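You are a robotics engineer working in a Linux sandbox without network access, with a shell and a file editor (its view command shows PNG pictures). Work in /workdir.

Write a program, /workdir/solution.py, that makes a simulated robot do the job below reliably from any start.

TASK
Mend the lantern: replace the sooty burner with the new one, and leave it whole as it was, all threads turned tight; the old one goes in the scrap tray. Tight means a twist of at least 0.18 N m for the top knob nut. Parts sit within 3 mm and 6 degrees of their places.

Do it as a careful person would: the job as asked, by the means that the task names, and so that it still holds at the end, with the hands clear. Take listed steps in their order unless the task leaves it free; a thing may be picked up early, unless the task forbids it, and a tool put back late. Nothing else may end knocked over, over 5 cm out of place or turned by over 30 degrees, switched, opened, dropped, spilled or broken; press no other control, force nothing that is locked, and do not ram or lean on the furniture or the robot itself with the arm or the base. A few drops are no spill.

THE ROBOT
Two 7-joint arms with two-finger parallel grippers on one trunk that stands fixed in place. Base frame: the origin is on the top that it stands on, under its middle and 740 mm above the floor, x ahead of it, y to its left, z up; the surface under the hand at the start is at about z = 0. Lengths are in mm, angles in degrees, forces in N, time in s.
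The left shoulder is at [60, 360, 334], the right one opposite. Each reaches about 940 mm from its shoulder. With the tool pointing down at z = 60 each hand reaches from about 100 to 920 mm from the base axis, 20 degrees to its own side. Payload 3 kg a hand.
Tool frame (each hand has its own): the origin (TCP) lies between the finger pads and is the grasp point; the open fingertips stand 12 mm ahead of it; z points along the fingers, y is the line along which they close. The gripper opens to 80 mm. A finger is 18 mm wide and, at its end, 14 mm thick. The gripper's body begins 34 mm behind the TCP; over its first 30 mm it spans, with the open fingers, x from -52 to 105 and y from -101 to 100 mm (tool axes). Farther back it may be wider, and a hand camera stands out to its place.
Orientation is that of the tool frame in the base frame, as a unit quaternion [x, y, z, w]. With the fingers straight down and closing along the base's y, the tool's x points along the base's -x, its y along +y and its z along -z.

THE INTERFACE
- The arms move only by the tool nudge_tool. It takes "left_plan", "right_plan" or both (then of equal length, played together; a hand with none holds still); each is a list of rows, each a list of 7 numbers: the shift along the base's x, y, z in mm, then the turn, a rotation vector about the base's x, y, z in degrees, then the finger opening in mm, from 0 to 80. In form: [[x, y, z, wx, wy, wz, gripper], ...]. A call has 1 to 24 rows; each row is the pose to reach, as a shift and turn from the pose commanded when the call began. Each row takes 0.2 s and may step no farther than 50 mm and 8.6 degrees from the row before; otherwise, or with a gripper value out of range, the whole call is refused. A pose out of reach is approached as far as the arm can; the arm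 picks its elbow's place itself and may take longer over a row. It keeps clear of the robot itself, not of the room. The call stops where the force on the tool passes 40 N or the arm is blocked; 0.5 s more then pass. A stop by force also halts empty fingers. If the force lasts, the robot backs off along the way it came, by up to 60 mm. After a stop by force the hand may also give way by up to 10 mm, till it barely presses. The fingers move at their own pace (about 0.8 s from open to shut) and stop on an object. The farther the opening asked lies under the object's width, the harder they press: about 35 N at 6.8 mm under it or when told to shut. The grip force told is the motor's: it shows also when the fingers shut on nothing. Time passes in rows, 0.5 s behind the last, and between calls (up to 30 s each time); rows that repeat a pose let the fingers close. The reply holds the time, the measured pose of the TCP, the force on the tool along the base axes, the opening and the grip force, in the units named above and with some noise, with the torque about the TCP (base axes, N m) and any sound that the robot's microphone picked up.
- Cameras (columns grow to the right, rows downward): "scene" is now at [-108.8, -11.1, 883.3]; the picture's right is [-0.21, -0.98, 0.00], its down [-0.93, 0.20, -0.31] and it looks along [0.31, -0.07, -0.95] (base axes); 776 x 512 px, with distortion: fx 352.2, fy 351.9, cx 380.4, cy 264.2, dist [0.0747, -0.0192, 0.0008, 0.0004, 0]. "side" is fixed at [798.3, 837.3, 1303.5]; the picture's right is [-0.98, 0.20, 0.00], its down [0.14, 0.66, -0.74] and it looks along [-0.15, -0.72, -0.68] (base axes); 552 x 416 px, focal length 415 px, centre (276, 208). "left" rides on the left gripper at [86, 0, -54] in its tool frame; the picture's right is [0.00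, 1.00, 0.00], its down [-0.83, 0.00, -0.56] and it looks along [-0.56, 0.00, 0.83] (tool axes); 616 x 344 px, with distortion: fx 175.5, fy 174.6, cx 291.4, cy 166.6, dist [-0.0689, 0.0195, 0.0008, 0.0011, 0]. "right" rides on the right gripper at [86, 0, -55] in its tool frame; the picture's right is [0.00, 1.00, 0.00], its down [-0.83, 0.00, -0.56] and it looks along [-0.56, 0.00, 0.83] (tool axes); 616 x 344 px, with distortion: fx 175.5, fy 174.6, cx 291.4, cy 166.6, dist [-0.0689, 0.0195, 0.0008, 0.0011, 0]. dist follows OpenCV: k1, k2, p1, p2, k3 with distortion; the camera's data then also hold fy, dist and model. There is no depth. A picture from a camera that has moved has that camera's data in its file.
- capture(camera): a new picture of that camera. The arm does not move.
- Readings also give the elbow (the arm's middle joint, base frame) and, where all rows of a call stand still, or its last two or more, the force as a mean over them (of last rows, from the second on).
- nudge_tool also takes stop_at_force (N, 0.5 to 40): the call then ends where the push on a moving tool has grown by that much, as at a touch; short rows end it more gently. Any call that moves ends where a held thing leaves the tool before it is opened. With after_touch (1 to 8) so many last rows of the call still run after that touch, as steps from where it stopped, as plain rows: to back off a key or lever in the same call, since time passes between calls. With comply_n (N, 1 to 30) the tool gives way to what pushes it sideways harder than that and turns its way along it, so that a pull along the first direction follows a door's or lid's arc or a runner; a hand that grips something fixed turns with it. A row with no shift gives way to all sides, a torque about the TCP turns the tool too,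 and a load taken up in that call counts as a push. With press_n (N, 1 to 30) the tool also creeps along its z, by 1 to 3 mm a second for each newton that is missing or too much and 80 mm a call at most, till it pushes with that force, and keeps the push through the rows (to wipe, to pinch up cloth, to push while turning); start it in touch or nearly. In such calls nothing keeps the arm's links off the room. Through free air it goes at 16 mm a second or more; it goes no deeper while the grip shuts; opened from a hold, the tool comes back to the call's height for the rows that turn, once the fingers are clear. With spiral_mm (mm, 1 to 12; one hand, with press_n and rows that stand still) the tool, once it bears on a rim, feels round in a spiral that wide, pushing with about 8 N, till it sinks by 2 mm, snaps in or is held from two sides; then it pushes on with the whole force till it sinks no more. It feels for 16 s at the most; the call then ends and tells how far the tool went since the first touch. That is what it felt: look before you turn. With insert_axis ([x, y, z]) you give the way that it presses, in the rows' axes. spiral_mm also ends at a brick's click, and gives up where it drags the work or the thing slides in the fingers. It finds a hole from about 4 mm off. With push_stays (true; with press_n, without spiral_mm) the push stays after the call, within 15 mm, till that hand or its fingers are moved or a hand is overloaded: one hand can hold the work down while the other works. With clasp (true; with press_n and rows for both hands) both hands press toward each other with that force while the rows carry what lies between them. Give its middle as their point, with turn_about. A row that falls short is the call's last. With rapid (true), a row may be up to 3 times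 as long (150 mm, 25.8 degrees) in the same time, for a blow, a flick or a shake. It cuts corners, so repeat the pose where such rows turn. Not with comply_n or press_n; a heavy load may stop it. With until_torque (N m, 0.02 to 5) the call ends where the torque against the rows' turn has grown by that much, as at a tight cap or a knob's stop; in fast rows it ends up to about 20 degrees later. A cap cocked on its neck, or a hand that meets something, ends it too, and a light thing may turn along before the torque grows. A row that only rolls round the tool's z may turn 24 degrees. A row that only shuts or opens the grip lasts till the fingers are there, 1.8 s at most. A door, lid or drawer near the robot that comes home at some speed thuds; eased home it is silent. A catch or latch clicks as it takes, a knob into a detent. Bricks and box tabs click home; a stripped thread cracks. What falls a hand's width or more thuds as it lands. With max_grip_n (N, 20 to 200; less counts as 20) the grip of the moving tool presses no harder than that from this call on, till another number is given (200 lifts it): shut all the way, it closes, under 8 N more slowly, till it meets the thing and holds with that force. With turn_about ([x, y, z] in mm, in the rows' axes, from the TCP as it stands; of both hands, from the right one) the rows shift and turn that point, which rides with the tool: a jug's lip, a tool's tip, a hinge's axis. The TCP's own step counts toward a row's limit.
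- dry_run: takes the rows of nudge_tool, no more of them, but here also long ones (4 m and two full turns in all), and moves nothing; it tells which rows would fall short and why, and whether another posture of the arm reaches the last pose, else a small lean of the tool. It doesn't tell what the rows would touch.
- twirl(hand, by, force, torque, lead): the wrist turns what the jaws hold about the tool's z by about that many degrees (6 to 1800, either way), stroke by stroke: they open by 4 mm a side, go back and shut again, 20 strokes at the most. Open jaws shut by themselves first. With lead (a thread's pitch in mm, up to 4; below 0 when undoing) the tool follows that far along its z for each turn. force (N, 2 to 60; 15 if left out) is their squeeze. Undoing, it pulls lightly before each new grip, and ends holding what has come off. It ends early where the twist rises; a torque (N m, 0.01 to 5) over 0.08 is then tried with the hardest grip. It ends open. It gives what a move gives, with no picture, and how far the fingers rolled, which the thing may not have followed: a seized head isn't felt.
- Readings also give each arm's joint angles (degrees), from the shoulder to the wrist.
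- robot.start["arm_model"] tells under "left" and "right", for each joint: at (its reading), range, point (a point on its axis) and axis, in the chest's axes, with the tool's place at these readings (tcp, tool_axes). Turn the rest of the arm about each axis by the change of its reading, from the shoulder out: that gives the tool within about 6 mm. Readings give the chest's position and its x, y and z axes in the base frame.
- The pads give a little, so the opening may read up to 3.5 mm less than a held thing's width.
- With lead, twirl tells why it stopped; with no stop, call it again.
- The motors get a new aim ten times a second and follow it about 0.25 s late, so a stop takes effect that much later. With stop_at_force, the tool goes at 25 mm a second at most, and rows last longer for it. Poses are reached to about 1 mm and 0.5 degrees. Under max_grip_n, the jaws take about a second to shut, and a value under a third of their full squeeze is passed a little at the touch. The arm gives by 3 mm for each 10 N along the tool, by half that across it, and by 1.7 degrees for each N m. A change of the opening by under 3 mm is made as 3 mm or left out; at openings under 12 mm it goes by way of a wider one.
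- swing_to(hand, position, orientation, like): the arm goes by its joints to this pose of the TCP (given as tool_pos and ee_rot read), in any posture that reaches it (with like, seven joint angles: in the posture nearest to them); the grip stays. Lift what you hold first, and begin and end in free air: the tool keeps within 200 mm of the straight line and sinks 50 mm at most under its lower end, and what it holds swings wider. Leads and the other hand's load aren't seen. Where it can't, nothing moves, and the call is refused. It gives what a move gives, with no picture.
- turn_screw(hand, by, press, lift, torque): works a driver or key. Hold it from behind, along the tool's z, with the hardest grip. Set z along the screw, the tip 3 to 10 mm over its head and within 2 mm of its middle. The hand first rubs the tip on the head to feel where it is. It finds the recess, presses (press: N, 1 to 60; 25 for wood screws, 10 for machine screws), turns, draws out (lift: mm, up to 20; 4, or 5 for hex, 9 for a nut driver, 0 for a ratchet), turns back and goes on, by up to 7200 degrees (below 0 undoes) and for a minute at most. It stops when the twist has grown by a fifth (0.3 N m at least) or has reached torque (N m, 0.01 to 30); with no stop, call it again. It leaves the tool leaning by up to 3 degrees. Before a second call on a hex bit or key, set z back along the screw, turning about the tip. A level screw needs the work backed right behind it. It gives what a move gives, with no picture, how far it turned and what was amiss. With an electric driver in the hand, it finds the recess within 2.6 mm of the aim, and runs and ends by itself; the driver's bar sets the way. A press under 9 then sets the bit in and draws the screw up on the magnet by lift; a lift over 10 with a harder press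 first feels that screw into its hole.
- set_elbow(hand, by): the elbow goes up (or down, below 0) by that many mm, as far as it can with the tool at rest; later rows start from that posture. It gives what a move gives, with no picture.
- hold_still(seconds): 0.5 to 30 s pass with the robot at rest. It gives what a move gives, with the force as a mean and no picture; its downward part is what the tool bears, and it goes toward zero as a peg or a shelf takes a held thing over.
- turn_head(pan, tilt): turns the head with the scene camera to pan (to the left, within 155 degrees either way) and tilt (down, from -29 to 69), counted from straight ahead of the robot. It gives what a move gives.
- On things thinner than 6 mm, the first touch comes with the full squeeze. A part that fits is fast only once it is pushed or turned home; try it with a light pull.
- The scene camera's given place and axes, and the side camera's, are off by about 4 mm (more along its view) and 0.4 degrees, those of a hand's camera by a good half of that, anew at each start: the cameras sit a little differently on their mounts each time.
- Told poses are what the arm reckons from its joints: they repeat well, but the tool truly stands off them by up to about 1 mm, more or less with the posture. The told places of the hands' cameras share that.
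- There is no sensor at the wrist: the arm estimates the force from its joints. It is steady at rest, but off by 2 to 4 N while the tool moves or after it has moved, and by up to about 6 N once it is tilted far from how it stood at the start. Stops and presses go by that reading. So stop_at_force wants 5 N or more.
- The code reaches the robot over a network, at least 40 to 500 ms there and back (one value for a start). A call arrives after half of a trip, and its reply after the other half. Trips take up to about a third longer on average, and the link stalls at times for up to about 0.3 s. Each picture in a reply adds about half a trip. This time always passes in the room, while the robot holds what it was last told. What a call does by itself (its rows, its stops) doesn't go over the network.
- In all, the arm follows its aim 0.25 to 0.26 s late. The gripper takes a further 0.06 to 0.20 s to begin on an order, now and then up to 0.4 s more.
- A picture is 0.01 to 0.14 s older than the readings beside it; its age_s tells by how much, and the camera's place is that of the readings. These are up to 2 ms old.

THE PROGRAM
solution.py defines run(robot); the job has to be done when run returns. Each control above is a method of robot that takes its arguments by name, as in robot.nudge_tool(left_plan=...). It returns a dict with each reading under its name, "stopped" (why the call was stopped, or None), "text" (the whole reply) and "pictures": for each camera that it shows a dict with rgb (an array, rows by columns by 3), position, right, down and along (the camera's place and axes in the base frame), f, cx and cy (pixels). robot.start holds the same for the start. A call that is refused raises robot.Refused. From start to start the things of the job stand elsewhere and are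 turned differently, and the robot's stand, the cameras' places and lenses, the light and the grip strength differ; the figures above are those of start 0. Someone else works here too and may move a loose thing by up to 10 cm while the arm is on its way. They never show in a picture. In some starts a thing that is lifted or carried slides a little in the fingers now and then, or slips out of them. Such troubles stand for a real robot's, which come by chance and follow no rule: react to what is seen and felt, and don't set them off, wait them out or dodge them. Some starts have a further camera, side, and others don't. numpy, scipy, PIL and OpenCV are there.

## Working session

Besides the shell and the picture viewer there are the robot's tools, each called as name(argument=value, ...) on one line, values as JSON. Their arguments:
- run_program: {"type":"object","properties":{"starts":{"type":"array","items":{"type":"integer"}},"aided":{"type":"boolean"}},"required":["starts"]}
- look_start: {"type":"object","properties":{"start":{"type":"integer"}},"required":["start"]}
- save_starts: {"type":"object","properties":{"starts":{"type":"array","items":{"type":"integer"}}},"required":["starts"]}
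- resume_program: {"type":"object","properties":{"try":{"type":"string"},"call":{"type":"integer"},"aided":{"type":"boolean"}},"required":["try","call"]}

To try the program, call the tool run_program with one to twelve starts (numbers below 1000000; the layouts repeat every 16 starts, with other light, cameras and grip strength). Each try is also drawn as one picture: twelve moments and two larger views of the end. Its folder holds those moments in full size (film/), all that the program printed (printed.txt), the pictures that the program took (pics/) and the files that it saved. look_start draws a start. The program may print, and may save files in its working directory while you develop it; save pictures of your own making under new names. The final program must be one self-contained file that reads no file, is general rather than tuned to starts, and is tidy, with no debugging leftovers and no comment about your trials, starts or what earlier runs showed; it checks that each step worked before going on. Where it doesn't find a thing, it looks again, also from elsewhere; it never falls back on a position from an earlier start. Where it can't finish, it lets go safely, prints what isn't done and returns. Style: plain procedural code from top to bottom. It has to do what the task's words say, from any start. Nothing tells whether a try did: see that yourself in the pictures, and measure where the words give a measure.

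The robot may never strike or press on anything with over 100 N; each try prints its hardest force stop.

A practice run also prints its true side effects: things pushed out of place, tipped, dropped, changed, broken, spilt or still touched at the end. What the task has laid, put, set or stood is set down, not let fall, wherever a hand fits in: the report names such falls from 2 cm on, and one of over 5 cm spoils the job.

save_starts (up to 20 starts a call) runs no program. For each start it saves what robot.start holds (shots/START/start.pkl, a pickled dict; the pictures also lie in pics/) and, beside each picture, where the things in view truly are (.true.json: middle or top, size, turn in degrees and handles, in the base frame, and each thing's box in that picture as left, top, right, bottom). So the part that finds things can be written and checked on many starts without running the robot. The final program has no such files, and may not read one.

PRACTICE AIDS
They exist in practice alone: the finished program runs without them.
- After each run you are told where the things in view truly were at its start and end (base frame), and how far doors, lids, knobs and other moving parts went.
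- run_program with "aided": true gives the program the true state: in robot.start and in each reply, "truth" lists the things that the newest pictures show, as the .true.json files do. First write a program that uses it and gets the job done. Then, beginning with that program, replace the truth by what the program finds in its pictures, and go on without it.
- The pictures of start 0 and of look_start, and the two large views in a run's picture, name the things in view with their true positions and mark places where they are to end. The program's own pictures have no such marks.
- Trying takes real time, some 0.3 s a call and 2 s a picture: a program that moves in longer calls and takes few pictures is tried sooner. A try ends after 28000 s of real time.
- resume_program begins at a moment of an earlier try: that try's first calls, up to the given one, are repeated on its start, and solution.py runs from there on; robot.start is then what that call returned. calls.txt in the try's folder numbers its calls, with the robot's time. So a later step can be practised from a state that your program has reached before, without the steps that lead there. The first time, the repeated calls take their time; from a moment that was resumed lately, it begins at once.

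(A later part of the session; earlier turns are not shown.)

```bash
cd /workdir; cat src/p0_head.py src/p1_arm.py src/p2_plan.py
```

```text
"""Mend the lantern: take it apart, change the burner, put it together and tighten the nut.

Lengths are in mm, angles in degrees.  A pose is (x, y, z, heading, tilt): the fingers point
toward the heading, raised from straight down by the tilt, with the hand camera on top.
"""
from contextlib import suppress
from functools import partial

import cv2
import numpy as np
from scipy.sparse.csgraph import dijkstra
from scipy.spatial.transform import Rotation


class Trouble(Exception):
    """The job cannot go on."""


class Missed(Exception):
    """A step did not work, or a thing was not where it had been: the step has to be planned anew."""


class Dropped(Missed):
    """A part has left the fingers."""


class Blocked(Missed):
    """The working arm has no clear way."""


# The parts on the lantern's rod, from the top down.  seat: height of the foot on the lantern;
# grip: height of the TCP over the foot; back: how far the TCP stays short of the axis, so that the
# rod clears the hand camera; aside: how far short of the rod the camera sees it past the held part;
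# width: what the fingers close on; squeeze: their force in N.
PART_KEYS = ('seat', 'height', 'radius', 'grip', 'back', 'aside', 'tilt', 'width', 'squeeze')
PARTS = {name: dict(zip(PART_KEYS, values)) for name, values in {
    'nut': (190, 21, 15, 18, 0, 0, 0, 28.2, 60),
    'shade': (160, 30, 62, 32.5, 0, 96, 30, 39.1, 30),
    'chimney': (149, 23, 25, 20, 0, 50, 30, 49, 25),
    'shield': (145, 17, 33, 20.5, 0, 57, 30, 22, 30),
    'globe': (75, 70, 29, 63, 0, 82, 50, 57.4, 20),
    'mantle': (99, 36, 14, 27, 0, 55, 50, 26, 20),
    'sooty burner': (75, 24, 17, 28.5, 3, 46, 61, 20.1, 30),
    'burner': (75, 24, 17, 28.5, 3, 82, 61, 20.1, 30)}.items()}
COVERS = ['shade', 'chimney', 'shield', 'globe', 'mantle']
WHOLE = ['burner'] + COVERS[::-1] + ['nut']
ROD_TOP, LEDGE = 198, 188  # the rod's tip, and the foot of its thread
PITCH, THREAD_LENGTH, THREAD_TURN = 1, 6, 2160
TRAY_FLOOR, STAND_TOP = 4, 9
NUT_GRIP = PARTS['nut']['seat'] + PARTS['nut']['grip']
TIGHT = 0.18
GIVE = 0.3  # how far the arm gives along the tool, in mm for each newton

# ---------------------------------------------------------------- the arms

SIDE = {'left': 1, 'right': -1}
OTHER = {'left': 'right', 'right': 'left'}
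LOWEST = np.array([-164, -99, -164, 6, -164, -33, -209.])
HIGHEST = np.array([164, 99, 164, 174, 164, 179, 119.])
# The joints and the TCP of the upright right arm, from its shoulder.
POINTS = np.array([[0, 0, 0], [0, 0, 0], [0, 0, 316], [82.5, 0, 316], [0, 0, 700], [0, 0, 700],
                   [-88, 0, 807], [-88, 0, 907.]])
# Its shape as capsules: link, the two ends, radius.  Link 8 is the hand, counted from the TCP.
CAPSULES = [
    (0, (0, 0, -290), (0, 0, -200), 62), (0, (-90, 0, -285), (-45, 0, -285), 62),
    (1, (0, 0, -170), (0, -20, -90), 60), (1, (0, -40, -50), (0, -75, 0), 58),
    (2, (0, 75, 0), (0, -20, 0), 58), (2, (0, 45, 45), (0, 20, 90), 58), (2, (0, 10, 140), (0, 0, 190), 58),
    (3, (10, 10, 250), (82, 60, 316), 55), (4, (82, 0, 316), (82, -60, 316), 53),
    (4, (45, -35, 350), (10, -10, 385), 55), (5, (0, 0, 440), (0, 10, 490), 57),
    (5, (0, 55, 530), (0, 92, 655), 38), (5, (0, 82, 700), (0, 40, 700), 50),
    (6, (0, -5, 700), (-45, 0, 695), 47), (6, (-88, 0, 665), (-88, 0, 735), 46),
    (7, (-88, 0, 775), (-88, 0, 775), 46), (8, (0, -75, -124), (0, 75, -124), 22),
    (8, (0, -72, -72), (0, 72, -72), 32), (8, (0, -82, -52), (0, 82, -52), 20),
    (8, (-38, -40, -58), (-38, 40, -58), 17), (8, (45, 0, -88), (45, 0, -88), 14),
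    (8, (89, 0, -66), (89, 0, -66), 23)]
FINGER = np.array([[0, 7, 2, 11], [0, 13, -14, 12], [0, 20, -28, 13.]])
SWIVELS = np.array([1, 18, -18, 36, -36, 54, -54, 72, -72, 90, -90.])
# Resting postures that keep the shoulder housings and the forearms away from the work.
REST = {'left': np.array([-80, -4, 98, 42, 0, 40, -20.]), 'right': np.array([-112, 12, 107, 48, 0, 42, -20.])}


def capsule_balls(a, b, radius):
    a, b = np.array(a, float), np.array(b, float)
    count = 1 + int(np.ceil(np.linalg.norm(b - a) / (1.2 * radius)))
    return np.column_stack([np.linspace(a, b, count), np.full(count, radius)])


BALL_LINK = np.concatenate([[c[0]] * len(capsule_balls(*c[1:])) for c in CAPSULES])
BALLS = np.vstack([capsule_balls(*c[1:]) for c in CAPSULES])
# The head's mast with its foot and bracket, and the space behind it, which the arms stay out of.
MAST = np.vstack([capsule_balls((-5, 0, 100), (-145, 0, 850), 22), capsule_balls((0, 0, 0), (0, 0, 45), 52),
                  capsule_balls((-90, 0, 90), (58, 0, 90), 27), capsule_balls((-150, 0, 100), (-290, 0, 850), 60)])
COLUMNS = np.vstack([capsule_balls((60, y, 50), (60, y, 334), 75) for y in (360, -360)])


def wrapped(angle):
    return (np.asarray(angle) + 180) % 360 - 180


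def tool_axes(pose):
    """The tool's x, y and z axes as the columns of a matrix."""
    heading, tilt = np.radians(pose[..., 3]), np.radians(pose[..., 4])
    ch, sh, ct, st = np.cos(heading), np.sin(heading), np.cos(tilt), np.sin(tilt)
    return np.stack([np.stack([ch * ct, sh, ch * st], -1), np.stack([sh * ct, -ch, sh * st], -1),
                     np.stack([st, 0 * st, -ct], -1)], -2)


def link_frames(hand, q):
    """For n postures: the axes (n, 9, 3, 3) and origins (n, 9, 3) of the base, the links and the TCP."""
    axes = np.tile(np.eye(3), (len(q), 9, 1, 1))
    origins = np.tile([60., 360 * SIDE[hand], 334], (len(q), 9, 1))
    for i in range(8):
        axes[:, i + 1] = axes[:, i]
        origins[:, i + 1] = origins[:, i] + axes[:, i] @ (POINTS[i] - POINTS[max(i - 1, 0)])
        if i < 7:
            angle = np.radians(q[:, i:i + 1]) * (1 if i % 2 else -SIDE[hand])
            a, b = (2, 0) if i % 2 else (0, 1)
            axes[:, i + 1, :, a] = np.cos(angle) * axes[:, i, :, a] + np.sin(angle) * axes[:, i, :, b]
            axes[:, i + 1, :, b] = np.cos(angle) * axes[:, i, :, b] - np.sin(angle) * axes[:, i, :, a]
    return axes, origins


def arm_balls(hand, q, gap=80):
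    """Balls that cover the arm: centres (n, b, 3), radii and links."""
    axes, origins = link_frames(hand, q)
    finger = FINGER + [0, gap / 2, 0, 0]
    balls = np.vstack([BALLS, finger, finger * [1, -1, 1, 1]])
    link = np.concatenate([BALL_LINK, [8] * 6])
    local = (balls[:, :3] - np.vstack([POINTS[:1], POINTS[:7], POINTS[:1]])[link]) * [1, -SIDE[hand], 1]
    centres = [origins[:, k, None] + local[link == k] @ axes[:, k].transpose(0, 2, 1) for k in range(9)]
    return np.concatenate(centres, 1), balls[:, 3], link


def track(hand, q, poses, rounds=2):
    """Move the postures to the poses by the least joint motion, as the arm does.

    Also gives a slack that is small where the arm falls short or comes near a singular posture.
    """
    goal = tool_axes(poses)
    for _ in range(rounds):
        axes, origins = link_frames(hand, q)
        spin = np.stack([axes[:, i + 1, :, 1] if i % 2 else -SIDE[hand] * axes[:, i + 1, :, 2] for i in range(7)], 1)
        jacobian = np.concatenate([np.cross(spin, origins[:, 8:] - origins[:, 1:8]), 300 * spin], 2)
        error = np.hstack([poses[:, :3] - origins[:, 8], 150 * np.cross(axes[:, 8], goal, axis=1).sum(2)])
        square = jacobian.transpose(0, 2, 1) @ jacobian + 30 * np.eye(6)
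        step = np.degrees(jacobian @ np.linalg.solve(square, error[..., None]))[..., 0]
        q = q + step * np.minimum(1, 20 / (np.abs(step).max(1, keepdims=True) + 1e-9))
    return q, np.minimum(60 - 20 * np.abs(error).max(1), np.sqrt(np.linalg.eigvalsh(square)[:, 0]) / 2 - 24)


def postures(hand, poses):
    """For each pose a posture for each swivel of the elbow, in one stack (poses x swivels, 7)."""
    poses = np.repeat(poses, len(SWIVELS), 0)
    goal, signs = tool_axes(poses), np.array([-SIDE[hand], 1, -SIDE[hand]])
    wrist = poses[:, :3] - 207 * goal[:, :, 2] - [60, 360 * SIDE[hand], 334]
    way = wrist / np.linalg.norm(wrist, axis=1, keepdims=True)
    span = np.clip(np.linalg.norm(wrist, axis=1) - 50, 230, 690)
    bend = np.degrees(np.arccos((span ** 2 - 326.6 ** 2 - 392.8 ** 2) / (2 * 326.6 * 392.8)))
    lift = np.degrees(np.arccos((span ** 2 + 326.6 ** 2 - 392.8 ** 2) / (2 * 326.6 * span)))
    upper = np.column_stack([np.arctan2(way[:, 1], way[:, 0]), np.radians(75.4 - lift) - np.arcsin(way[:, 2])])
    swivel = Rotation.from_rotvec(way * np.resize(SWIVELS, len(poses))[:, None], degrees=True)
    shoulder = (swivel * Rotation.from_euler('ZY', upper)).as_euler('ZYZ', degrees=True) * signs
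    mirrored = wrapped(shoulder * [1, -1, 1] + [180, 0, 180])
    nearer = np.abs(mirrored).sum(1, keepdims=True) < np.abs(shoulder).sum(1, keepdims=True)
    q = np.column_stack([np.where(nearer, mirrored, shoulder), bend + 26.8, np.zeros((len(poses), 3))])
    remaining = link_frames(hand, q)[0][:, 4].transpose(0, 2, 1) @ goal
    q[:, 4:] = Rotation.from_matrix(remaining).as_euler('ZYZ', degrees=True) * signs
    middle = (LOWEST + HIGHEST) / 2
    return wrapped(track(hand, q, poses, 12)[0] - middle) + middle


def distances(a, b):
    """Between all points of a (..., i, 3) and of b (..., j, 3)."""
    square = (a ** 2).sum(-1)[..., None] + (b ** 2).sum(-1)[..., None, :] - 2 * a @ np.swapaxes(b, -1, -2)
    return np.sqrt(np.maximum(square, 0))


def corner_distance(a, b):
    """From the quadrant in which a and b are both below zero; negative inside."""
    return np.sqrt(np.maximum(a, 0) ** 2 + np.maximum(b, 0) ** 2) + np.minimum(np.maximum(a, b), 0)


def block_distances(points, blocks):
    """From points to upright blocks with round corners: x, y, turn, half length, half width, radius, top."""
    x, y, turn, length, width, radius, top = np.asarray(blocks, np.float32).reshape(-1, 7).T
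    points = points.astype(np.float32)
    dx, dy, c, s = points[..., :1] - x, points[..., 1:2] - y, np.cos(np.radians(turn)), np.sin(np.radians(turn))
    beside = corner_distance(np.abs(dx * c + dy * s) - length, np.abs(dy * c - dx * s) - width) - radius
    return corner_distance(beside, points[..., 2:] - top)


def slack(world, hand, q, gap=80, load=None):
    """How much room each posture has beyond the safety margins.

    load is the radius of a held part and how far it hangs under the TCP.
    """
    centres, radii, link = arm_balls(hand, q, gap)
    outer, inner, in_hand = link >= 3, link <= 2, link == 8
    tcp = link_frames(hand, q)[1][:, 8]
    other, other_radii, _ = arm_balls(OTHER[hand], world['joints'][OTHER[hand]][None])
    fixed = np.vstack([np.column_stack([other[0], other_radii + 24]), MAST + [0, 0, 0, 18]]).astype(np.float32)
    room = [(distances(centres[:, outer].astype(np.float32), fixed[:, :3]) - fixed[:, 3]).min(2) - radii[outer],
            (distances(centres[:, link >= 6], centres[:, inner]) - radii[inner]).min(2) - radii[link >= 6] - 24,
            np.minimum(q - LOWEST, HIGHEST - q) - 5]
    blocks = np.vstack(list(world['blocks'].values()))
    handled = np.hypot(tcp[:, :1] - blocks[:, 0], tcp[:, 1:2] - blocks[:, 1]) < 12
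    apart = block_distances(centres[:, outer], blocks) - (radii + np.where(in_hand, 5, 14))[outer, None]
    room.append(np.where(handled[:, None] & in_hand[outer, None], 99, apart).min(2))
    arm = outer & ~in_hand
    room.append(centres[:, arm, 2] - radii[arm] - 14)
    room += [780 - np.abs(centres[:, outer, 1]) - radii[outer], centres[:, outer, 0] - radii[outer] + 330]
    if load:
        grown = blocks + [0, 0, 0, 0, 0, load[0], 0]
        room.append(np.where(handled, 99, block_distances(tcp - [0, 0, load[1]], grown) - 5))
        room.append(distances(tcp - [0, 0, load[1] / 2], fixed[:, :3]) - fixed[:, 3] - load[0] + 8)
    return np.hstack(room).min(1)


def between(a, b, mm=45, degrees=7.5):
    """The poses from a (left out) to b in even steps; a and b may be stacks of poses."""
    change = np.abs(b - a)
    steps = max(np.linalg.norm(change[..., :3], axis=-1).max() / mm,
                np.linalg.norm(change[..., 3:], axis=-1).max() / degrees, 1)
    return np.linspace(a, b, int(np.ceil(steps)) + 1)[1:]


def follow(world, hand, q, paths, gap=80, load=None):
    """Play n paths (n, k, 5) from the postures q: the last postures and the least slack on the way."""
    q, least = q.copy(), np.full(len(q), 99.)
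    for k in range(1, paths.shape[1]):
        alive = np.flatnonzero(least > -12)
        if len(alive) == 0 or np.allclose(paths[alive, k - 1], paths[alive, k]):
            continue
        for poses in between(paths[alive, k - 1], paths[alive, k], 45, 12):
            keep = least[alive] > -12
            now = alive[keep]
            if len(now):
                moved, ease = track(hand, q[now], poses[keep], 3)
                smooth = 2 * (32 - np.abs(moved - q[now]).max(1))
                least[now] = np.minimum.reduce([least[now], ease, smooth, slack(world, hand, moved, gap, load)])
                q[now] = moved
    return q, least


# ---------------------------------------------------------------- planning

AMPLE, SCANT = 6, -5
TRAVEL_HEIGHT, SWING_HEIGHT = 245, 330
HEADINGS = np.arange(-180, 180, 5.)


def at_height(poses, z):
    poses = np.array(poses, float)
    poses[..., 2] = z
    return poses


def visits(x, y, steps, headings=HEADINGS):
    """A chain of poses for each place and heading (n, k, 5); a step is (distance back, z, tilt)."""
    back, z, tilt = np.array(steps, float).T
    x, y, headings = (np.reshape(values, (-1, 1)) for values in (x, y, headings))
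    x, y = x - back * np.cos(np.radians(headings)), y - back * np.sin(np.radians(headings))
    return np.stack(np.broadcast_arrays(x, y, z, headings, tilt), -1)


def promising(world, hand, chains, costs, gap):
    """The chains, with their costs, that leave room for the hand and the wrist at their lowest pose."""
    poses = chains[:, chains[0, :, 2].argmin()] if len(chains) else np.zeros((0, 5))
    axes, finger = tool_axes(poses), FINGER + [0, gap / 2, 0, 0]
    balls = np.vstack([BALLS[BALL_LINK == 8], finger, finger * [1, -1, 1, 1], [[0, 0, -132, 55], [0, 0, -200, 55]]])
    centres = poses[:, None, :3] + balls[:, :3] @ axes.transpose(0, 2, 1)
    blocks = np.vstack(list(world['blocks'].values()))
    handled = np.hypot(poses[:, :1] - blocks[:, 0], poses[:, 1:2] - blocks[:, 1]) < 12
    apart = np.where(handled[:, None], 99, block_distances(centres, blocks)).min(2)
    body = np.vstack([MAST + [0, 0, 0, 13], COLUMNS])
    room = (np.minimum(apart, (distances(centres, body[:, :3]) - body[:, 3]).min(2)) - balls[:, 3] - 5).min(1)
    reach = np.linalg.norm(centres[:, -1] - [60, 360 * SIDE[hand], 334], axis=1)
    keep = (room > SCANT) & (reach > 170) & (reach < 790)
    return chains[keep], (costs + np.maximum(2 * AMPLE - room, 0) / 2 + np.maximum(300 - reach, 0) / 40)[keep]


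def straight_ways(world, hand, chains, costs, gap, load):
    """Ways up, across and through a chain that keep the arm's posture: (score, slack, path), best first."""
    start, q, found = world['pose'][hand], world['joints'][hand][None], []
    chains = chains.copy()
    turns = wrapped(chains[:, 0, 3] - start[3])
    chains[..., 3] += (start[3] + turns - chains[:, 0, 3])[:, None]
    costs = costs + np.abs(turns) / 40
    for level, extra in ((max(TRAVEL_HEIGHT, 215 + (load[1] if load else 0)), 0), (380, 2)):
        up = at_height(start, max(level, start[2]))
        risen = q
        for pose in between(start, up):
            risen = track(hand, risen, pose[None], 3)[0]
        if extra and slack(world, hand, risen, gap, load)[0] < 0:
            break
        for batch in np.split(np.argsort(costs)[:1400], [12, 90, 300, 700]):
            if len(batch) == 0 or (found and found[0][0] >= 1.5 * AMPLE - costs[batch[0]] - extra):
                break
            over = at_height(chains[batch, :1], np.maximum(level, chains[batch, :1, 2]))
            paths = np.concatenate([np.broadcast_to(up, over.shape), over, chains[batch]], 1)
            least = follow(world, hand, np.tile(risen, (len(batch), 1)), paths, gap, load)[1]
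            found += [(min(room, 2 * AMPLE) - cost - extra, room, path)
                      for room, cost, path in zip(least, costs[batch], paths) if room > SCANT]
            found.sort(key=lambda way: -way[0])
    return found


def swing_slack(world, hand, q, gap, load):
    """The slack of postures that a swing passes, where the TCP has to stay high."""
    heights = link_frames(hand, np.vstack([world['joints'][hand], q]))[1][:, 8, 2]
    return np.minimum(slack(world, hand, q, gap, load), (heights[1:] - min(270, heights[0] - 25)) / 2)


def shun(world, hand, q):
    """The price of postures near those at which the robot has refused to go on."""
    return 10 * (distances(q, np.reshape(world['refused'][hand], (-1, 7))) < 30).sum(1)


def joint_way(world, hand, goals, prices, gap, load):
    """The postures on the cheapest clear way in joint space to one of the goals; none if there is no way."""
    dice, ends = world['dice'], np.vstack([world['joints'][hand], goals, REST[hand]])
    vias = ends[0] + (ends[dice.integers(len(ends), size=900)] - ends[0]) * dice.uniform(size=(900, 1))
    vias += dice.normal(0, [32, 28, 32, 28, 20, 20, 20], vias.shape)
    nodes = np.vstack([ends, vias[swing_slack(world, hand, vias, gap, load) > 4 * AMPLE][:120]])
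    weights, checked = distances(nodes, nodes) / 70 + 1, set()
    for _ in range(500):
        totals, before = dijkstra(weights, indices=0, return_predecessors=True)
        way = [1 + np.argmin(totals[1:1 + len(goals)] + prices)]
        while way[0] > 0:
            way.insert(0, before[way[0]])
        if way[0] < 0:
            break
        if checked >= set(zip(way, way[1:])):
            return nodes[way[1:]]
        for i, j in set(zip(way, way[1:])) - checked:
            q = np.linspace(nodes[i], nodes[j], 2 + int(np.abs(nodes[j] - nodes[i]).max() / 6))[1:]
            rooms = swing_slack(world, hand, q, gap, load)
            enough = min(2 * AMPLE, rooms[-1], slack(world, hand, nodes[i][None], gap, load)[0])
            if rooms.min() < min(0, enough - 2):
                weights[i, j] = np.inf
            elif len(checked) < 200:
                weights[i, j] += max(enough - rooms.min(), 0) + shun(world, hand, q[len(q) // 2:]).max()
            checked.add((i, j))
    return []


def high_postures(world, hand, chains, costs, gap, load, tries=120):
    """Postures above the chains from which they can be played: postures, slack and chain numbers, best first."""
    numbers = np.argsort(costs + world['dice'].uniform(0, 2, len(costs)))[:tries]
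    bottom = chains[0, :, 2].argmin()
    q = postures(hand, chains[numbers, bottom])
    numbers = np.repeat(numbers, len(SWIVELS))
    least = np.minimum(slack(world, hand, q, gap, load), track(hand, q, chains[numbers, bottom], 1)[1])
    keep = np.argsort(costs[numbers] - np.minimum(least, 3 * AMPLE))[:150]
    back = chains[numbers[keep], bottom::-1]
    back = np.concatenate([back, at_height(back[:, -1:], np.maximum(back[:, -1:, 2], SWING_HEIGHT))], 1)
    q, room = follow(world, hand, q[keep], back, gap, load)
    least, numbers = np.minimum(least[keep], room).clip(max=3 * AMPLE) - shun(world, hand, q), numbers[keep]
    best = np.argsort(costs[numbers] - least)[:40]
    best = best[least[best] > SCANT]
    return q[best], least[best], numbers[best]
```

```bash
cd /workdir; cat src/p3_move.py src/p4_know.py src/p6_see.py
```

```text
# ---------------------------------------------------------------- moving


def note(world, reply):
    world['reply'] = reply
    for hand in SIDE:
        world['joints'][hand] = np.array(reply[hand + '_joint angles'], float)
    return reply


def tool(world, hand):
    """The measured place and axes of a tool."""
    reply = world['reply']
    return np.array(reply[hand + '_tool_pos'], float), Rotation.from_quat(reply[hand + '_ee_rot']).as_matrix()


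def aim_here(world, hand):
    """Take the measured pose as the commanded one, as the robot does after a stop."""
    place, axes = world['aim'][hand] = tool(world, hand)
    heading, tilt = np.degrees(np.arctan2([axes[0, 1], axes[2, 0]], [-axes[1, 1], -axes[2, 2]]))
    world['pose'][hand] = np.array([*place, heading, tilt])


def aim_at(world, pose):
    """Note the pose that the working hand has been told."""
    world['pose'][world['hand']], world['aim'][world['hand']] = pose, (pose[:3], tool_axes(pose))


def nudge(world, rows, **options):
    return note(world, world['robot'].nudge_tool(**{world['hand'] + '_plan': np.array(rows, float).tolist()}, **options))


def rows_to(world, poses):
    place, axes = world['aim'][world['hand']]
    turns = Rotation.from_matrix(tool_axes(poses) @ axes.T).as_rotvec(degrees=True)
    for i in range(1, len(turns)):
        if np.linalg.norm(turns[i] - turns[i - 1]) > 180:
            turns[i] *= 1 - 360 / np.linalg.norm(turns[i])
    return np.column_stack([poses[:, :3] - place, turns, np.full(len(poses), world['gap'][world['hand']])])


def check_held(world):
    """Raise Dropped if the part that the hand should hold has left it."""
    name, reply = world['held'], world['reply']
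    if name and (reply[world['hand'] + '_finger_gap'] < PARTS[name]['width'] - 5 or 'left the tool' in reply['text']):
        world['held'] = None
        raise Dropped(name)


def glide(world, path, mm=45, **options):
    """Move the working hand through the poses; gives False if it was stopped or held back.

    Where there is little room, the hand goes down slowly and stops at a touch.
    """
    hand = world['hand']
    path = np.vstack([world['pose'][hand], path])
    if world['tight'] and path[-1, 2] < min(path[:, 2].max() - 5, TRAVEL_HEIGHT - 5):
        options.setdefault('stop_at_force', 12)
    path[:, 3] += path[0, 3] + wrapped(path[1, 3] - path[0, 3]) - path[1, 3]
    path[0] = world['pose'][hand]
    legs = [between(a, b, mm) for a, b in zip(path, path[1:]) if not np.allclose(a, b, atol=0.05)]
    poses = np.vstack([np.vstack([leg, leg[-1:]]) for leg in legs])[:-1] if legs else path[-1:]
    while len(poses):
        turned = np.abs(poses[:24, 3:] - world['pose'][hand][3:]).sum(1) > 95
        count = turned.argmax() if turned.any() else 24
        reply = nudge(world, rows_to(world, poses[:count]), **options)
        last, poses = poses[:count][-1], poses[count:]
        aim_at(world, last)
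        stopped = reply['stopped'] or 'out of reach' in reply['text']
        if stopped or np.linalg.norm(tool(world, hand)[0] - last[:3]) > 6:
            aim_here(world, hand)
            check_held(world)
            return False
    check_held(world)
    return True


def here(world, **changes):
    """The commanded pose of the working hand with some of x, y, z, heading and tilt changed."""
    pose = world['pose'][world['hand']].copy()
    for i, key in enumerate(('x', 'y', 'z', 'heading', 'tilt')):
        pose[i] = changes.get(key, pose[i])
    return pose


def set_gap(world, gap, **options):
    """Open or shut the fingers and give the opening that they reach."""
    world['gap'][world['hand']] = gap
    nudge(world, [[0, 0, 0, 0, 0, 0, gap]], **options)
    return world['reply'][world['hand'] + '_finger_gap']


def swing(world, hand, way):
    """Swing through the postures in stretches that are nearly straight; gives False if the robot refuses."""
    for goal in way:
        start = world['joints'][hand]
        for count in (1, 2, 3, 4):
            tcp = link_frames(hand, np.linspace(start, goal, 2 * count + 1))[1][:, 8]
            sag = np.minimum(tcp[:-1:2, 2], tcp[2::2, 2]) - tcp[1::2, 2]
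            if np.linalg.norm(tcp[1::2] - (tcp[:-1:2] + tcp[2::2]) / 2, axis=1).max() < 130 and sag.max() < 25:
                break
        for q in np.linspace(start, goal, count + 1)[1:]:
            axes, origins = link_frames(hand, q[None])
            try:
                reply = note(world, world['robot'].swing_to(
                    hand=hand, position=origins[0, 8].tolist(), like=q.tolist(),
                    orientation=Rotation.from_matrix(axes[0, 8]).as_quat().tolist()))
            except world['robot'].Refused:
                world['refused'][hand] += [q, (q + world['joints'][hand]) / 2]
                return False
            aim_here(world, hand)
            check_held(world)
            if reply['stopped'] or np.abs(world['joints'][hand] - q).max() > 25:
                return False
    return True


def open_gap(part):
    return min(80, part['width'] + 24)


def load_of(world):
    """The finger opening to allow for, and the radius and hang of the held part."""
    part = PARTS.get(world['held'])
    if part:
        return open_gap(part), (part['radius'], part['grip'])
    return world['gap'][world['hand']], None


def rise(world):
    """Bring the working hand up to where it may swing."""
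    x, y, z, heading, tilt = here(world)
    if z < SWING_HEIGHT - 20:
        dx, dy, turn = (grid.ravel() for grid in np.meshgrid([0, 70, -70], [0, 70, -70], [0, 20, -20]))
        chains = visits(x + dx, y + dy, [(0, SWING_HEIGHT, tilt)], heading + turn)
        ways = straight_ways(world, world['hand'], chains, np.hypot(dx, dy) / 40, *load_of(world))
        glide(world, ways[0][2] if ways and ways[0][1] > 0 else [here(world, z=max(z, TRAVEL_HEIGHT))])


def rest(world, hand):
    """Put an arm in its resting posture, well above the work."""
    world['hand'] = hand
    for _ in range(4):
        q = world['joints'][hand]
        if np.abs(q - REST[hand]).max() < 12:
            return
        rise(world)
        swing(world, hand, joint_way(world, hand, REST[hand][None], 0, *load_of(world)))
    raise Trouble('the %s arm found no way to its resting place' % hand)


def use(world, hand):
    if hand != world['hand']:
        rest(world, world['hand'])
        world['hand'] = hand


def reachable(world, path):
    """Ask the robot whether the arm would get through the path."""
    path = np.vstack([here(world), path])
    poses = np.vstack([between(a, b, 1000, 80) for a, b in zip(path, path[1:])])
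    reply = world['robot'].dry_run(**{world['hand'] + '_plan': rows_to(world, poses[:24]).tolist()})
    return 'fall short' not in reply['text']


def visit(world, chains, costs=0, upto=0):
    """Take the working hand to the best of the chains, as far as its pose number upto; gives that chain."""
    hand, (gap, load), needed = world['hand'], load_of(world), AMPLE
    chains, costs = promising(world, hand, chains, costs, gap)
    for attempt in range(6 if len(chains) else 0):
        level = np.abs(tool_axes(here(world)) - world['aim'][hand][1]).max() < 0.08 and here(world)[2] < 700
        ways = straight_ways(world, hand, chains, costs, gap, load) if level else []
        score, room = ways[0][:2] if ways else (-99, -99)
        if room < needed or score < AMPLE - 5 - costs.min():
            rooms, numbers = high_postures(world, hand, chains, costs, gap, load)[1:]
            better = len(rooms) and attempt < 2 and min(rooms[0], 2 * AMPLE) - costs[numbers[0]] > score + 5
        else:
            better = False
        way = None if better else next((way for way in ways[:4] if reachable(world, way[2])), None)
        if way:
            world['tight'], path = way[1] < 0, way[2]
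            if glide(world, path[:3 + upto]):
                path[:, 3] += here(world)[3] - path[2 + upto, 3]
                return path[2:]
            glide(world, [here(world, z=max(here(world)[2], TRAVEL_HEIGHT))], 20)
            costs = costs + 20 * (np.abs(wrapped(chains[:, 0] - path[2])).max(1) < 18)
            continue
        if ways and not better and attempt:
            world['refused'][hand].append(world['joints'][hand])
        rise(world)
        high, rooms, numbers = high_postures(world, hand, chains, costs, gap, load)
        if len(high):
            swing(world, hand, joint_way(world, hand, high, costs[numbers] - rooms, gap, load))
        needed = 0
    raise Blocked('the %s arm found no clear way' % hand)


def room_for(world, hand, chains, costs, gap):
    """How much room a hand has for the best few of the chains, with the other arm at rest."""
    chains, costs = promising(world, hand, chains, costs, gap)
    rooms = high_postures(dict(world, joints=REST), hand, chains, costs, gap, None)[1] if len(chains) else []
    return np.sort(np.append(rooms, [SCANT - 20] * 3))[-3:].mean()


def best_hand(world, gap, *errands):
    """The hand with the most room for all the errands (chains and costs), and that room.

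    The hand at work is kept if it has enough.
    """
    rooms = {}
    for hand in (world['hand'], OTHER[world['hand']]):
        rooms[hand] = min(room_for(world, hand, *errand, gap) for errand in errands) - 3 * len(rooms) - world['doubt'][hand]
        if rooms[hand] >= AMPLE:
            break
    hand = max(rooms, key=rooms.get)
    return hand, rooms[hand]
# ---------------------------------------------------------------- where things are

# The feet of the mast and of the arms, as blocks.
FEET = np.array([[0, 0, 0, 35, 0, 55, 100], [20, 360, 0, 55, 35, 62, 140], [20, -360, 0, 55, 35, 62, 140]])


def pieces_of(world, name):
    """A thing as a list of names and heights.  The lantern's top part may have caught above its seat."""
    stack = world['stack'] if name == 'lantern' else []
    return [(name, 0)] + [(part, PARTS[part]['seat'] + world['raised'] * (part == stack[-1])) for part in stack]


def record(world, name, x, y, foot, turn=0, lean=0):
    """Note where a thing is, and the room that it takes.  A leaning part counts as upright about its middle."""
    world['where'][name], world['stance'][name] = np.array([x, y, foot], float), (turn, lean)
    if name == 'lantern':
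        blocks = [[x, y, 0, 0, 0, 56, 62], [x, y, 0, 0, 0, 36, 81], [x, y, 0, 0, 0, 8, ROD_TOP]]
        for part, seat in pieces_of(world, name)[1:]:
            record(world, part, x, y, seat)
    elif name == 'leaflet':
        k, across = np.arange(8), np.radians(turn + 90)
        near, far = 19 * k - 88, np.maximum(56, 97 - 19 * k)
        blocks = np.column_stack(np.broadcast_arrays(
            x + (near + far) / 2 * np.cos(across), y + (near + far) / 2 * np.sin(across), turn,
            210, (far - near) / 2, 6, 33.5 * (k + 1)))
    elif name == 'tray':
        blocks = [[x, y, turn, 68, 53, 2, 30]]
    elif name == 'stand':
        blocks = [[x, y, turn, 50, 50, 0, 13], [x, y, 0, 0, 0, 3, 21]]
    else:
        radius, half, slant = PARTS[name]['radius'], PARTS[name]['height'] / 2, abs(np.sin(np.radians(lean)))
        blocks = [[x, y, 0, 0, 0, np.hypot(radius, half * slant), foot + half + max(half, radius * slant)]]
    world['blocks'][name] = np.array(blocks, float)


def forget(world, name):
    world['blocks'].pop(name, None)
    world['stance'][name] = 0, 0
    if name in world['stack']:
        world['stack'].remove(name)
        world['raised'] = 0


def put_on(world, name, raised=0):
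    world['stack'].append(name)
    world['raised'] = raised
    record(world, 'lantern', *world['where']['lantern'])


def fallen(world, name):
    return world['stance'].get(name, (0, 0))[1] > 45


def scrapped(world):
    """Whether the old burner is known to lie in the tray."""
    if 'sooty burner' in world['stack'] or 'sooty burner' not in world['blocks']:
        return False
    return block_distances(world['where']['sooty burner'] - [0, 0, 99], world['blocks']['tray'])[0] < 0


def note_room(world):
    """Keep the arms off what stands on the far side of the table, and off the wall at its left end."""
    wall = max(442, world['where'].get('tray', [0, 0])[1] + 215)
    world['blocks']['room'] = np.array([[750, -750, 0, 300, 500, 0, 115], [1000, 0, 0, 300, 900, 0, 200],
                                        [672, wall + 500, 0, 500, 500, 0, 2000.]])


# ---------------------------------------------------------------- pictures

# Where a finger's dark pad meets its white body, counted from the pad's face: pairs of ends.
PAD_EDGES = np.array([[[8.6, 9, 9.6], [8.6, 9, -2.9]], [[7.6, 9, -4.4], [-8.4, 9, -4.4]]])
# The corners of a finger's tip and of its slanting shank.
FINGER_CORNERS = [[[x, y, z] for x in (-10, 9.5) for y in (0, 15) for z in (-5.5, 13)],
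                  [[x, y, z] for x in (-10, 9.5) for y, z in ((8, -4), (16, -3), (29, -21), (29, -39), (7, -39))]]


def project(view, points):
    """The pixels (..., 2) at which points of the base frame appear; far outside for those behind the camera."""
    local = (np.asarray(points, np.float32) - view['place'].astype(np.float32)) @ view['axes'].astype(np.float32)
    depth = np.maximum(local[..., 2], 1e-3)
    x, y = np.clip(local[..., 0] / depth, -2.6, 2.6), np.clip(local[..., 1] / depth, -2.6, 2.6)
    k1, k2, p1, p2, k3 = view.get('dist', [0] * 5)
    square = x * x + y * y
    near = np.minimum(square, 5)
    scale = 1 + near * (k1 + near * (k2 + near * k3))
    return np.stack([view['cx'] + view['f'] * (x * scale + 2 * p1 * x * y + p2 * (square + 2 * x * x)),
                     view['cy'] + view.get('fy', view['f']) * (y * scale + 2 * p2 * x * y + p1 * (square + 2 * y * y))], -1)


def sample(image, pixels):
    """The image's values at the pixels; zero outside."""
    rows = pixels.reshape(-1, pixels.shape[-2], 2).astype(np.float32)
    values = [cv2.remap(image, rows[i:i + 30000], None, cv2.INTER_LINEAR) for i in range(0, len(rows), 30000)]
    return np.concatenate(values).reshape(pixels.shape[:-1] + image.shape[2:])


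def grid(*axes):
    return np.stack(np.meshgrid(*axes, indexing='ij'), -1).reshape(-1, len(axes))


def climb(score, start, steps, rounds=7):
    """Raise the score from the start by trying ever finer steps in all its numbers; score takes a stack."""
    best = np.array(start, float)
    moves = grid(*[[-step, 0, step] if step else [0] for step in steps])
    for k in range(rounds):
        for _ in range(4):
            move = moves[np.argmax(score(best + moves * 0.6 ** k) - 1e-9 * np.abs(moves).sum(1))]
            best += move * 0.6 ** k
            if not move.any():
                break
    return best


def mount_error(view, gap):
    """How far a hand camera sits from its told place, in the tool's axes, as the fingers in its picture show."""
    grey = cv2.GaussianBlur(view['colour'].mean(2), (0, 0), 0.6)
    edges = np.linspace(PAD_EDGES[:, 0], PAD_EDGES[:, 1], 10).reshape(-1, 3) + [0, gap / 2, 0]
    outward = np.tile([[0, 0.8, 0], [0, 0.8, -0.4]], (10, 1))
    points = np.vstack([edges + outward, edges - outward])
    points = np.vstack([points, points * [1, -1, 1]])

    def contrast(errors):
        values = sample(grey, project(view, view['tcp'] + (points - errors[:, None]) @ view['tool'].T))
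        light, dark = values.reshape(len(errors), 2, 2, -1).transpose(2, 0, 1, 3)
        return ((light - dark) / (light + dark).mean(2, keepdims=True).clip(0.05)).mean((1, 2))

    errors = grid(*[np.arange(-9, 9.1, 1)] * 3)
    return climb(contrast, errors[contrast(errors).argmax()], [0.8] * 3)


def edge_maps(colour):
    """The direction in which the colour changes, as cosine and sine of twice its angle, weighted in three ways."""
    smooth = cv2.GaussianBlur(np.sqrt(colour + 0.05), (0, 0), 0.6)
    gx, gy = cv2.Scharr(smooth, -1, 1, 0) / 32, cv2.Scharr(smooth, -1, 0, 1) / 32
    doubled = np.dstack([(gx * gx - gy * gy).sum(2), (2 * gx * gy).sum(2)])
    strength = (gx * gx + gy * gy).sum(2, keepdims=True) + 0.02 ** 2
    return {'plain': doubled / strength, 'broad': cv2.GaussianBlur(doubled / strength, (0, 0), 1.2),
            'sharp': doubled / strength ** 0.75}


def tones(rgb):
    """Each pixel's blueness, redness and brightness as logarithms, counted from those of the table's wood."""
    red, green, blue = np.log(cv2.GaussianBlur(rgb.astype(np.float32), (0, 0), 0.8) + 2).transpose(2, 0, 1)
    tone = np.dstack([blue - green, red - green, green])
    wood = (np.abs(tone[..., 0] + 0.42) < 0.22) & (np.abs(tone[..., 1] - 0.33) < 0.17)
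    return tone - (np.median(tone[wood], 0) if wood.mean() > 0.02 else np.float32([-0.36, 0.33, np.median(green)]))


def blank_out(view, points):
    """Mark the part of the picture that a body with these corners hides."""
    cv2.fillConvexPoly(view['free'], cv2.convexHull(project(view, points).round().astype(np.int32)), 0)


def blank_gripper(view, gap):
    view['free'][int(view['cy'] + 0.77 * view['f']):] = 0
    for side in (1, -1):
        for corners in FINGER_CORNERS:
            blank_out(view, view['tcp'] + ((np.array(corners) + [0, gap / 2, 0]) * [1, side, 1]) @ view['tool'].T)


def blank_balls(view, centres, radii):
    around = ring(1, 0, 12) @ view['axes'].T
    for centre, radius in zip(centres, radii):
        if (centre - view['place']) @ view['axes'][:, 2] > radius + 20:
            blank_out(view, centre + radius * around)
```

```bash
cd /workdir; cat src/p7_match.py
```

```text
# ---------------------------------------------------------------- how the things look

# Round things as profiles from the foot up and inward: radius, height, and how clearly that corner shows as a rim.
PROFILES = {
    'nut': [(3, 0.1, 1), (8.4, 0.1, 0.5), (8.4, 8, 0), (13.85, 9.1, 1), (13.85, 20, 0.25), (12.7, 20.85, 1)],
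    'shade': [(62.2, 2.5, 1), (19.5, 15, 1), (19.5, 30, 1), (3.5, 30, 1)],
    'chimney': [(21.5, 1, 1), (25, 1, 0.5), (24.5, 23, 1), (3.2, 23, 1)],
    'shield': [(33, 3, 1), (11.2, 6, 0), (11.2, 17, 0.5), (3.5, 17, 1)],
    'globe': [(26.3, 0, 0.7), (28.75, 0, 0.3), (28.75, 70, 1)],
    'mantle': [(10, 0, 0.5), (14, 6, 0.5), (14, 30, 1), (10, 36, 0.5), (3.5, 36, 1)],
    'burner': [(3.3, 0, 1), (16.5, 0, 0.5), (16.5, 14, 1), (11.2, 14, 0), (11.2, 23.5, 0.5), (3.3, 24, 1)],
    'lantern': [(48, 0, 0), (55.2, 30, 1), (48, 50, 0), (33, 68, 0), (35, 81, 1), (30, 81, 1), (30, 75, 0),
                (3, 75, 0), (3, ROD_TOP, 0.5)]}
PROFILES['sooty burner'] = PROFILES['burner']
# Colours as ranges of blueness, redness and brightness, counted from the wood's.
BRASS, BLUE = ((-3, -0.3), (-0.4, 0.45), (-1.5, 2)), ((0.42, 2), (-2, -0.38), (-1.5, 1))
CREAM, WHITE = ((0.1, 0.4), (-0.4, -0.12), (0, 1.2)), ((0.2, 0.5), (-0.45, -0.17), (0.15, 1.5))
METAL, SOOT = ((0.12, 0.55), (-0.55, 0.05), (-1.3, 2)), ((0.1, 0.55), (-0.55, -0.1), (-2.5, -0.35))
WOOD, GREY = ((-0.2, 0.25), (-0.2, 0.2), (-0.9, 0.6)), ((0.2, 0.7), (-0.7, -0.17), (-1.5, 0.15))
YELLOW = ((-0.1, 0.25), (-0.35, -0.1), (0.1, 1.2))
# Rings on their upper faces: radius, height, colour.
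FACES = {
    'nut': [(4, 21, BRASS), (10, 21, BRASS)],
    'shade': [(38, 9, CREAM), (54, 4, CREAM), (15, 30, BLUE)],
    'chimney': [(10, 23, METAL), (20, 23, METAL)],
    'shield': [(18, 5, METAL), (28, 4, METAL)],
    'globe': [(15, 0, WOOD)],
    'mantle': [(7.5, 36, WHITE)],
    'burner': [(7.5, 24, BRASS), (13, 14, BRASS)],
    'sooty burner': [(7.5, 24, SOOT), (13, 14, SOOT)],
    'lantern': [(49, 48, BLUE)]}
# The colours that give the silhouette of a part that may have fallen over.
MASKS = {'nut': ((-3, -0.5), *BRASS[1:]), 'burner': ((-3, -0.5), *BRASS[1:]), 'sooty burner': ((0.17, 0.55), *SOOT[1:]),
         'mantle': WHITE, 'chimney': METAL}
# Flat things by the corners of a face, and its colour.
PANELS = {
    'tray': ([(-69, -54, 30), (69, -54, 30), (69, 54, 30), (-69, 54, 30)], GREY),
    'stand': ([(-50, -50, 9), (50, -50, 9), (50, 50, 9), (-50, 50, 9)], YELLOW),
    'leaflet': ([(-210, -97, 2), (210, -97, 2), (210, 55, 265), (-210, 55, 265)], WHITE)}


def ring(radius, z, count):
    angles = np.arange(count) * 2 * np.pi / count
    return np.column_stack([radius * np.cos(angles), radius * np.sin(angles), np.full(count, z)])


def in_sight(points, camera, discs):
    """Whether the camera sees the points past discs (radius, height) around the z axis."""
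    share = (discs[:, 1] - points[:, 2:]) / (camera[2] - points[:, 2:] + 1e-6)
    hits = points[:, None, :2] + share[..., None] * (camera - points)[:, None, :2]
    return ~((share > 0.002) & (np.linalg.norm(hits, axis=2) < discs[:, 0] - 0.3)).any(1)


def round_model(pieces, camera):
    """What a camera sees of round things (name, height) on one axis.

    Gives points on the edges with their directions and weights, and points on the faces with their colours.
    """
    edges, faces, discs = [], [], [(0, 0)]
    for name, foot in pieces:
        profile = np.array(PROFILES[name], float) + [0, foot, 0]
        for radius, z, weight in profile:
            points = ring(radius, z, 12 + 2 * int(radius / 2.5))
            edges.append(np.column_stack([points, np.cross(points, [0, 0, 1 / radius]), [weight] * len(points)]))
        for low, high in zip(profile, profile[1:]):
            discs += [] if name == 'globe' else [(low + share * (high - low))[:2] for share in (0, 0.12, 0.5, 1)]
            grazing = low[0] / (np.hypot(*camera[:2]) + 1e-6)
            if high[1] - low[1] > 8 and abs(high[0] - low[0]) < 1 and grazing < 0.8:
                for angle in np.arctan2(camera[1], camera[0]) + np.arccos(grazing) * np.array([1, -1]):
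                    edges += [[low[0] * np.cos(angle), low[0] * np.sin(angle), z, 0, 0, 1, min(1, 0.3 / grazing)]
                              for z in np.arange(low[1] + 2, high[1], 4 if low[0] > 5 else 10)]
        if name != 'globe' or foot == 0:
            faces += [[*point, *np.ravel(colour)] for radius, z, colour in FACES[name] for point in ring(radius, z + foot, 10)]
    edges, faces, discs = np.vstack(edges), np.reshape(faces, (-1, 9)), np.array(discs)
    through_foot = (np.hypot(*edges[:, :2].T) < 5) & (pieces[0][0] == 'chimney')
    return (edges[(in_sight(edges[:, :3], camera, discs) | through_foot) & (edges[:, 6] > 0)],
            faces[in_sight(faces[:, :3] + [0, 0, 1], camera, discs)])


def panel_model(name):
    corners, colour = np.array(PANELS[name][0], float), PANELS[name][1]
    edges = [[*(a + share * (b - a)), *((b - a) / np.linalg.norm(b - a)), 1]
             for a, b in zip(corners, np.roll(corners, 1, 0)) for share in np.linspace(0.1, 0.9, 14)]
    shares = grid(*[np.linspace(0.12, 0.88, 5)] * 2)
    points = corners[0] + shares @ (corners[[1, 3]] - corners[0])
    return np.array(edges), np.column_stack([points, np.tile(np.ravel(colour), (len(points), 1))])


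def pose_axes(pose):
    """The axes of a thing at a pose: x, y, z of its foot, its turn, and its lean toward that turn."""
    return Rotation.from_euler('ZY', pose[3:], degrees=True).as_matrix()


def silhouette(name, camera):
    """Points across a camera's line of sight through a part, and whether each lies within its outline."""
    (radii, heights, _), middle = np.array(PROFILES[name]).T, np.array([0, 0, PARTS[name]['height'] / 2])
    size, across = np.hypot(radii.max(), middle[2]), np.linalg.svd([camera - middle])[2][1:]
    points = middle + grid(*[np.linspace(-1.25 * size, 1.25 * size, 25)] * 2) @ across
    rays = (camera - points) / np.linalg.norm(camera - middle)
    x, y, z = (points + np.linspace(-size, size, 31)[:, None, None] * rays).T
    return np.column_stack([points, (np.hypot(x, y) < np.interp(z, heights, radii, 0, 0)).any(1)])


def with_mask(view, name, close=False):
    """The view with a mask of the part's colour.  It serves for the part on its side, and from close by for any lean."""
    if name not in MASKS:
        return view
    mask = coloured(view['tones'], *np.array(MASKS[name]).T).astype(np.float32)
    return dict(view, mask=mask, leans=(0, 180) if close and name != 'chimney' else (45, 135))


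def masked(view, lean):
    return 'mask' in view and view['leans'][0] <= lean <= view['leans'][1]


def model(view, pieces, pose):
    """The edges and faces of a thing at a pose, in the base's axes from its foot.

    In a view with a mask of the thing's colour, its silhouette stands for the faces.
    """
    axes, name = pose_axes(pose), pieces[0][0]
    camera = (view['place'] - pose[:3]) @ axes
    edges, faces = panel_model(name) if name in PANELS else round_model(pieces, camera)
    if masked(view, pose[4]):
        faces = silhouette(name, camera)
    elif pose[4] > 135:
        foot = ring(0.6 * PARTS[name]['radius'], 0, 10)
        faces = np.column_stack([foot, np.tile(np.ravel(FACES[name][0][2]), (len(foot), 1))])
    return (np.column_stack([edges[:, :3] @ axes.T, edges[:, 3:6] @ axes.T, edges[:, 6]]),
            np.column_stack([faces[:, :3] @ axes.T, faces[:, 3:]]))


def outline(pieces, pose, margin=1.5):
    """Points that span a thing at a pose."""
    if pieces[0][0] in PANELS:
        points = PANELS[pieces[0][0]][0]
    else:
        points = np.vstack([ring(radius + margin, foot + z, 16) for name, foot in pieces for radius, z, _ in PROFILES[name]])
    return pose[:3] + points @ pose_axes(pose).T


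def coloured(tone, low, high):
    """Whether the tones lie in a colour's ranges, allowing for glints, which pale it."""
    return ((tone > low) & (tone < high + (tone[..., 2:] > 0.6) * np.float32([0.4, 0, 0]))).all(-1)


def match(view, shape, places, kind):
    """How well a model fits a picture at each of the places, by its edges and by the colours of its faces."""
    edges, faces = shape
    by_silhouette = faces.shape[1] == 4
    kind = 'plain' if by_silhouette and kind == 'sharp' else kind
    pixels = project(view, places[:, None] + edges[:, :3])
    middle = project(view, places.mean(0) + edges[None, :, :3])
    dx, dy = (project(view, places.mean(0) + edges[:, :3] + edges[:, 3:6]) - middle[0]).T
    across = np.column_stack([dy * dy - dx * dx, -2 * dx * dy]) / (dx * dx + dy * dy + 1e-9)[:, None]
    weights = edges[:, 6] * (sample(view['free'], middle if kind == 'sharp' else pixels) > 0.99)
    fit = ((sample(view[kind], pixels) * across).sum(2) * weights).sum(1)
    fit /= np.sqrt(weights.sum(1) * edges[:, 6].sum() + 1)
    if kind == 'sharp' or len(faces) == 0:
        return fit
    pixels = project(view, places[:, None] + faces[:, :3])
    free = sample(view['free'], pixels) > 0.99
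    if by_silhouette:
        mask, inside = sample(view['mask'], pixels), faces[:, 3]
        shared, either = (free * mask * inside).sum(1), (free * np.maximum(mask, inside)).sum(1)
        return (shared / (either + 0.3 * (~free * inside).sum(1))) ** 1.5 * (0.7 + 0.3 * fit)
    right = coloured(sample(view['tones'], pixels), faces[:, 3::2], faces[:, 4::2])
    return fit * (0.35 + 0.65 * ((right & free).sum(1) + 0.5) / (free.sum(1) + 1))


def settle(view, pieces, pose, steps):
    """Refine a pose by steps in its place, turn and lean; gives the pose and its score."""
    pose = np.array(pose, float)
    places = pose[:3] + grid(np.arange(-6, 7), np.arange(-6, 7), [0]) * steps[:3]
    pose[:3] = places[match(view, model(view, pieces, pose), places, 'sharp').argmax()]
    for scale in (1, 0.6, 0.35, 0.2) if any(steps[3:]) else (1,):
        options = []
        for turn in grid(*[[0, -step, step] if step else [0] for step in steps[3:]]) * scale:
            turned = pose + [0, 0, 0, *turn]
            fit = partial(match, view, model(view, pieces, turned), kind='sharp')
            turned[:3] = climb(fit, pose[:3], np.array(steps[:3]) * scale, 3 if any(steps[3:]) else 6)
            options.append((fit(turned[None, :3])[0], turned))
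        pose = max(options, key=lambda option: option[0])[1]
    return pose, match(view, model(view, pieces, pose), pose[None, :3], 'plain')[0]


def spot(view, pieces, centre, reach, stances, free=(0, 0, 0), allowed=None):
    """The pose within reach of the centre at which a thing fits the picture best, and its score.

    stances are the heights, turns and leans to try, free the steps by which these may then change.
    allowed tells for places and a stance whether the thing can be there.
    """
    centre, found = np.array(centre[:2], float), []
    top = outline(pieces, np.array([*centre, *stances[0]]))[:, 2].max()
    step = np.clip(2 * np.linalg.norm(view['place'] - [*centre, top]) / view['f'], 1.2, 6)
    cell = min(2 * reach, 20 * step)
    count = np.ceil(reach / cell - 0.5)
    shifts = grid(*[np.arange(-cell / 2, cell / 2 + step / 2, step)] * 2)
    for middle in centre + cell * grid(*[np.arange(-count, count + 1)] * 2):
        near = (middle + shifts)[np.linalg.norm(middle + shifts - centre, axis=1) <= reach]
        for stance in stances if len(near) else ():
            places = np.column_stack([near, np.full(len(near), stance[0])])
            places = places[allowed(places, stance)] if allowed else places
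            if len(places):
                scores = match(view, model(view, pieces, np.array([*middle, *stance])), places, 'broad')
                found.append((scores.max(), [*places[scores.argmax(), :2], *stance]))
    found.sort(key=lambda option: -option[0])
    poses = [pose for lean in {stance[2] for stance in stances} for pose in [pose for _, pose in found if pose[4] == lean][:4]]
    options = [settle(view, pieces, pose, [step / 2, step / 2, *free]) for pose in poses]
    return max(options, key=lambda option: option[1], default=(None, 0))
```

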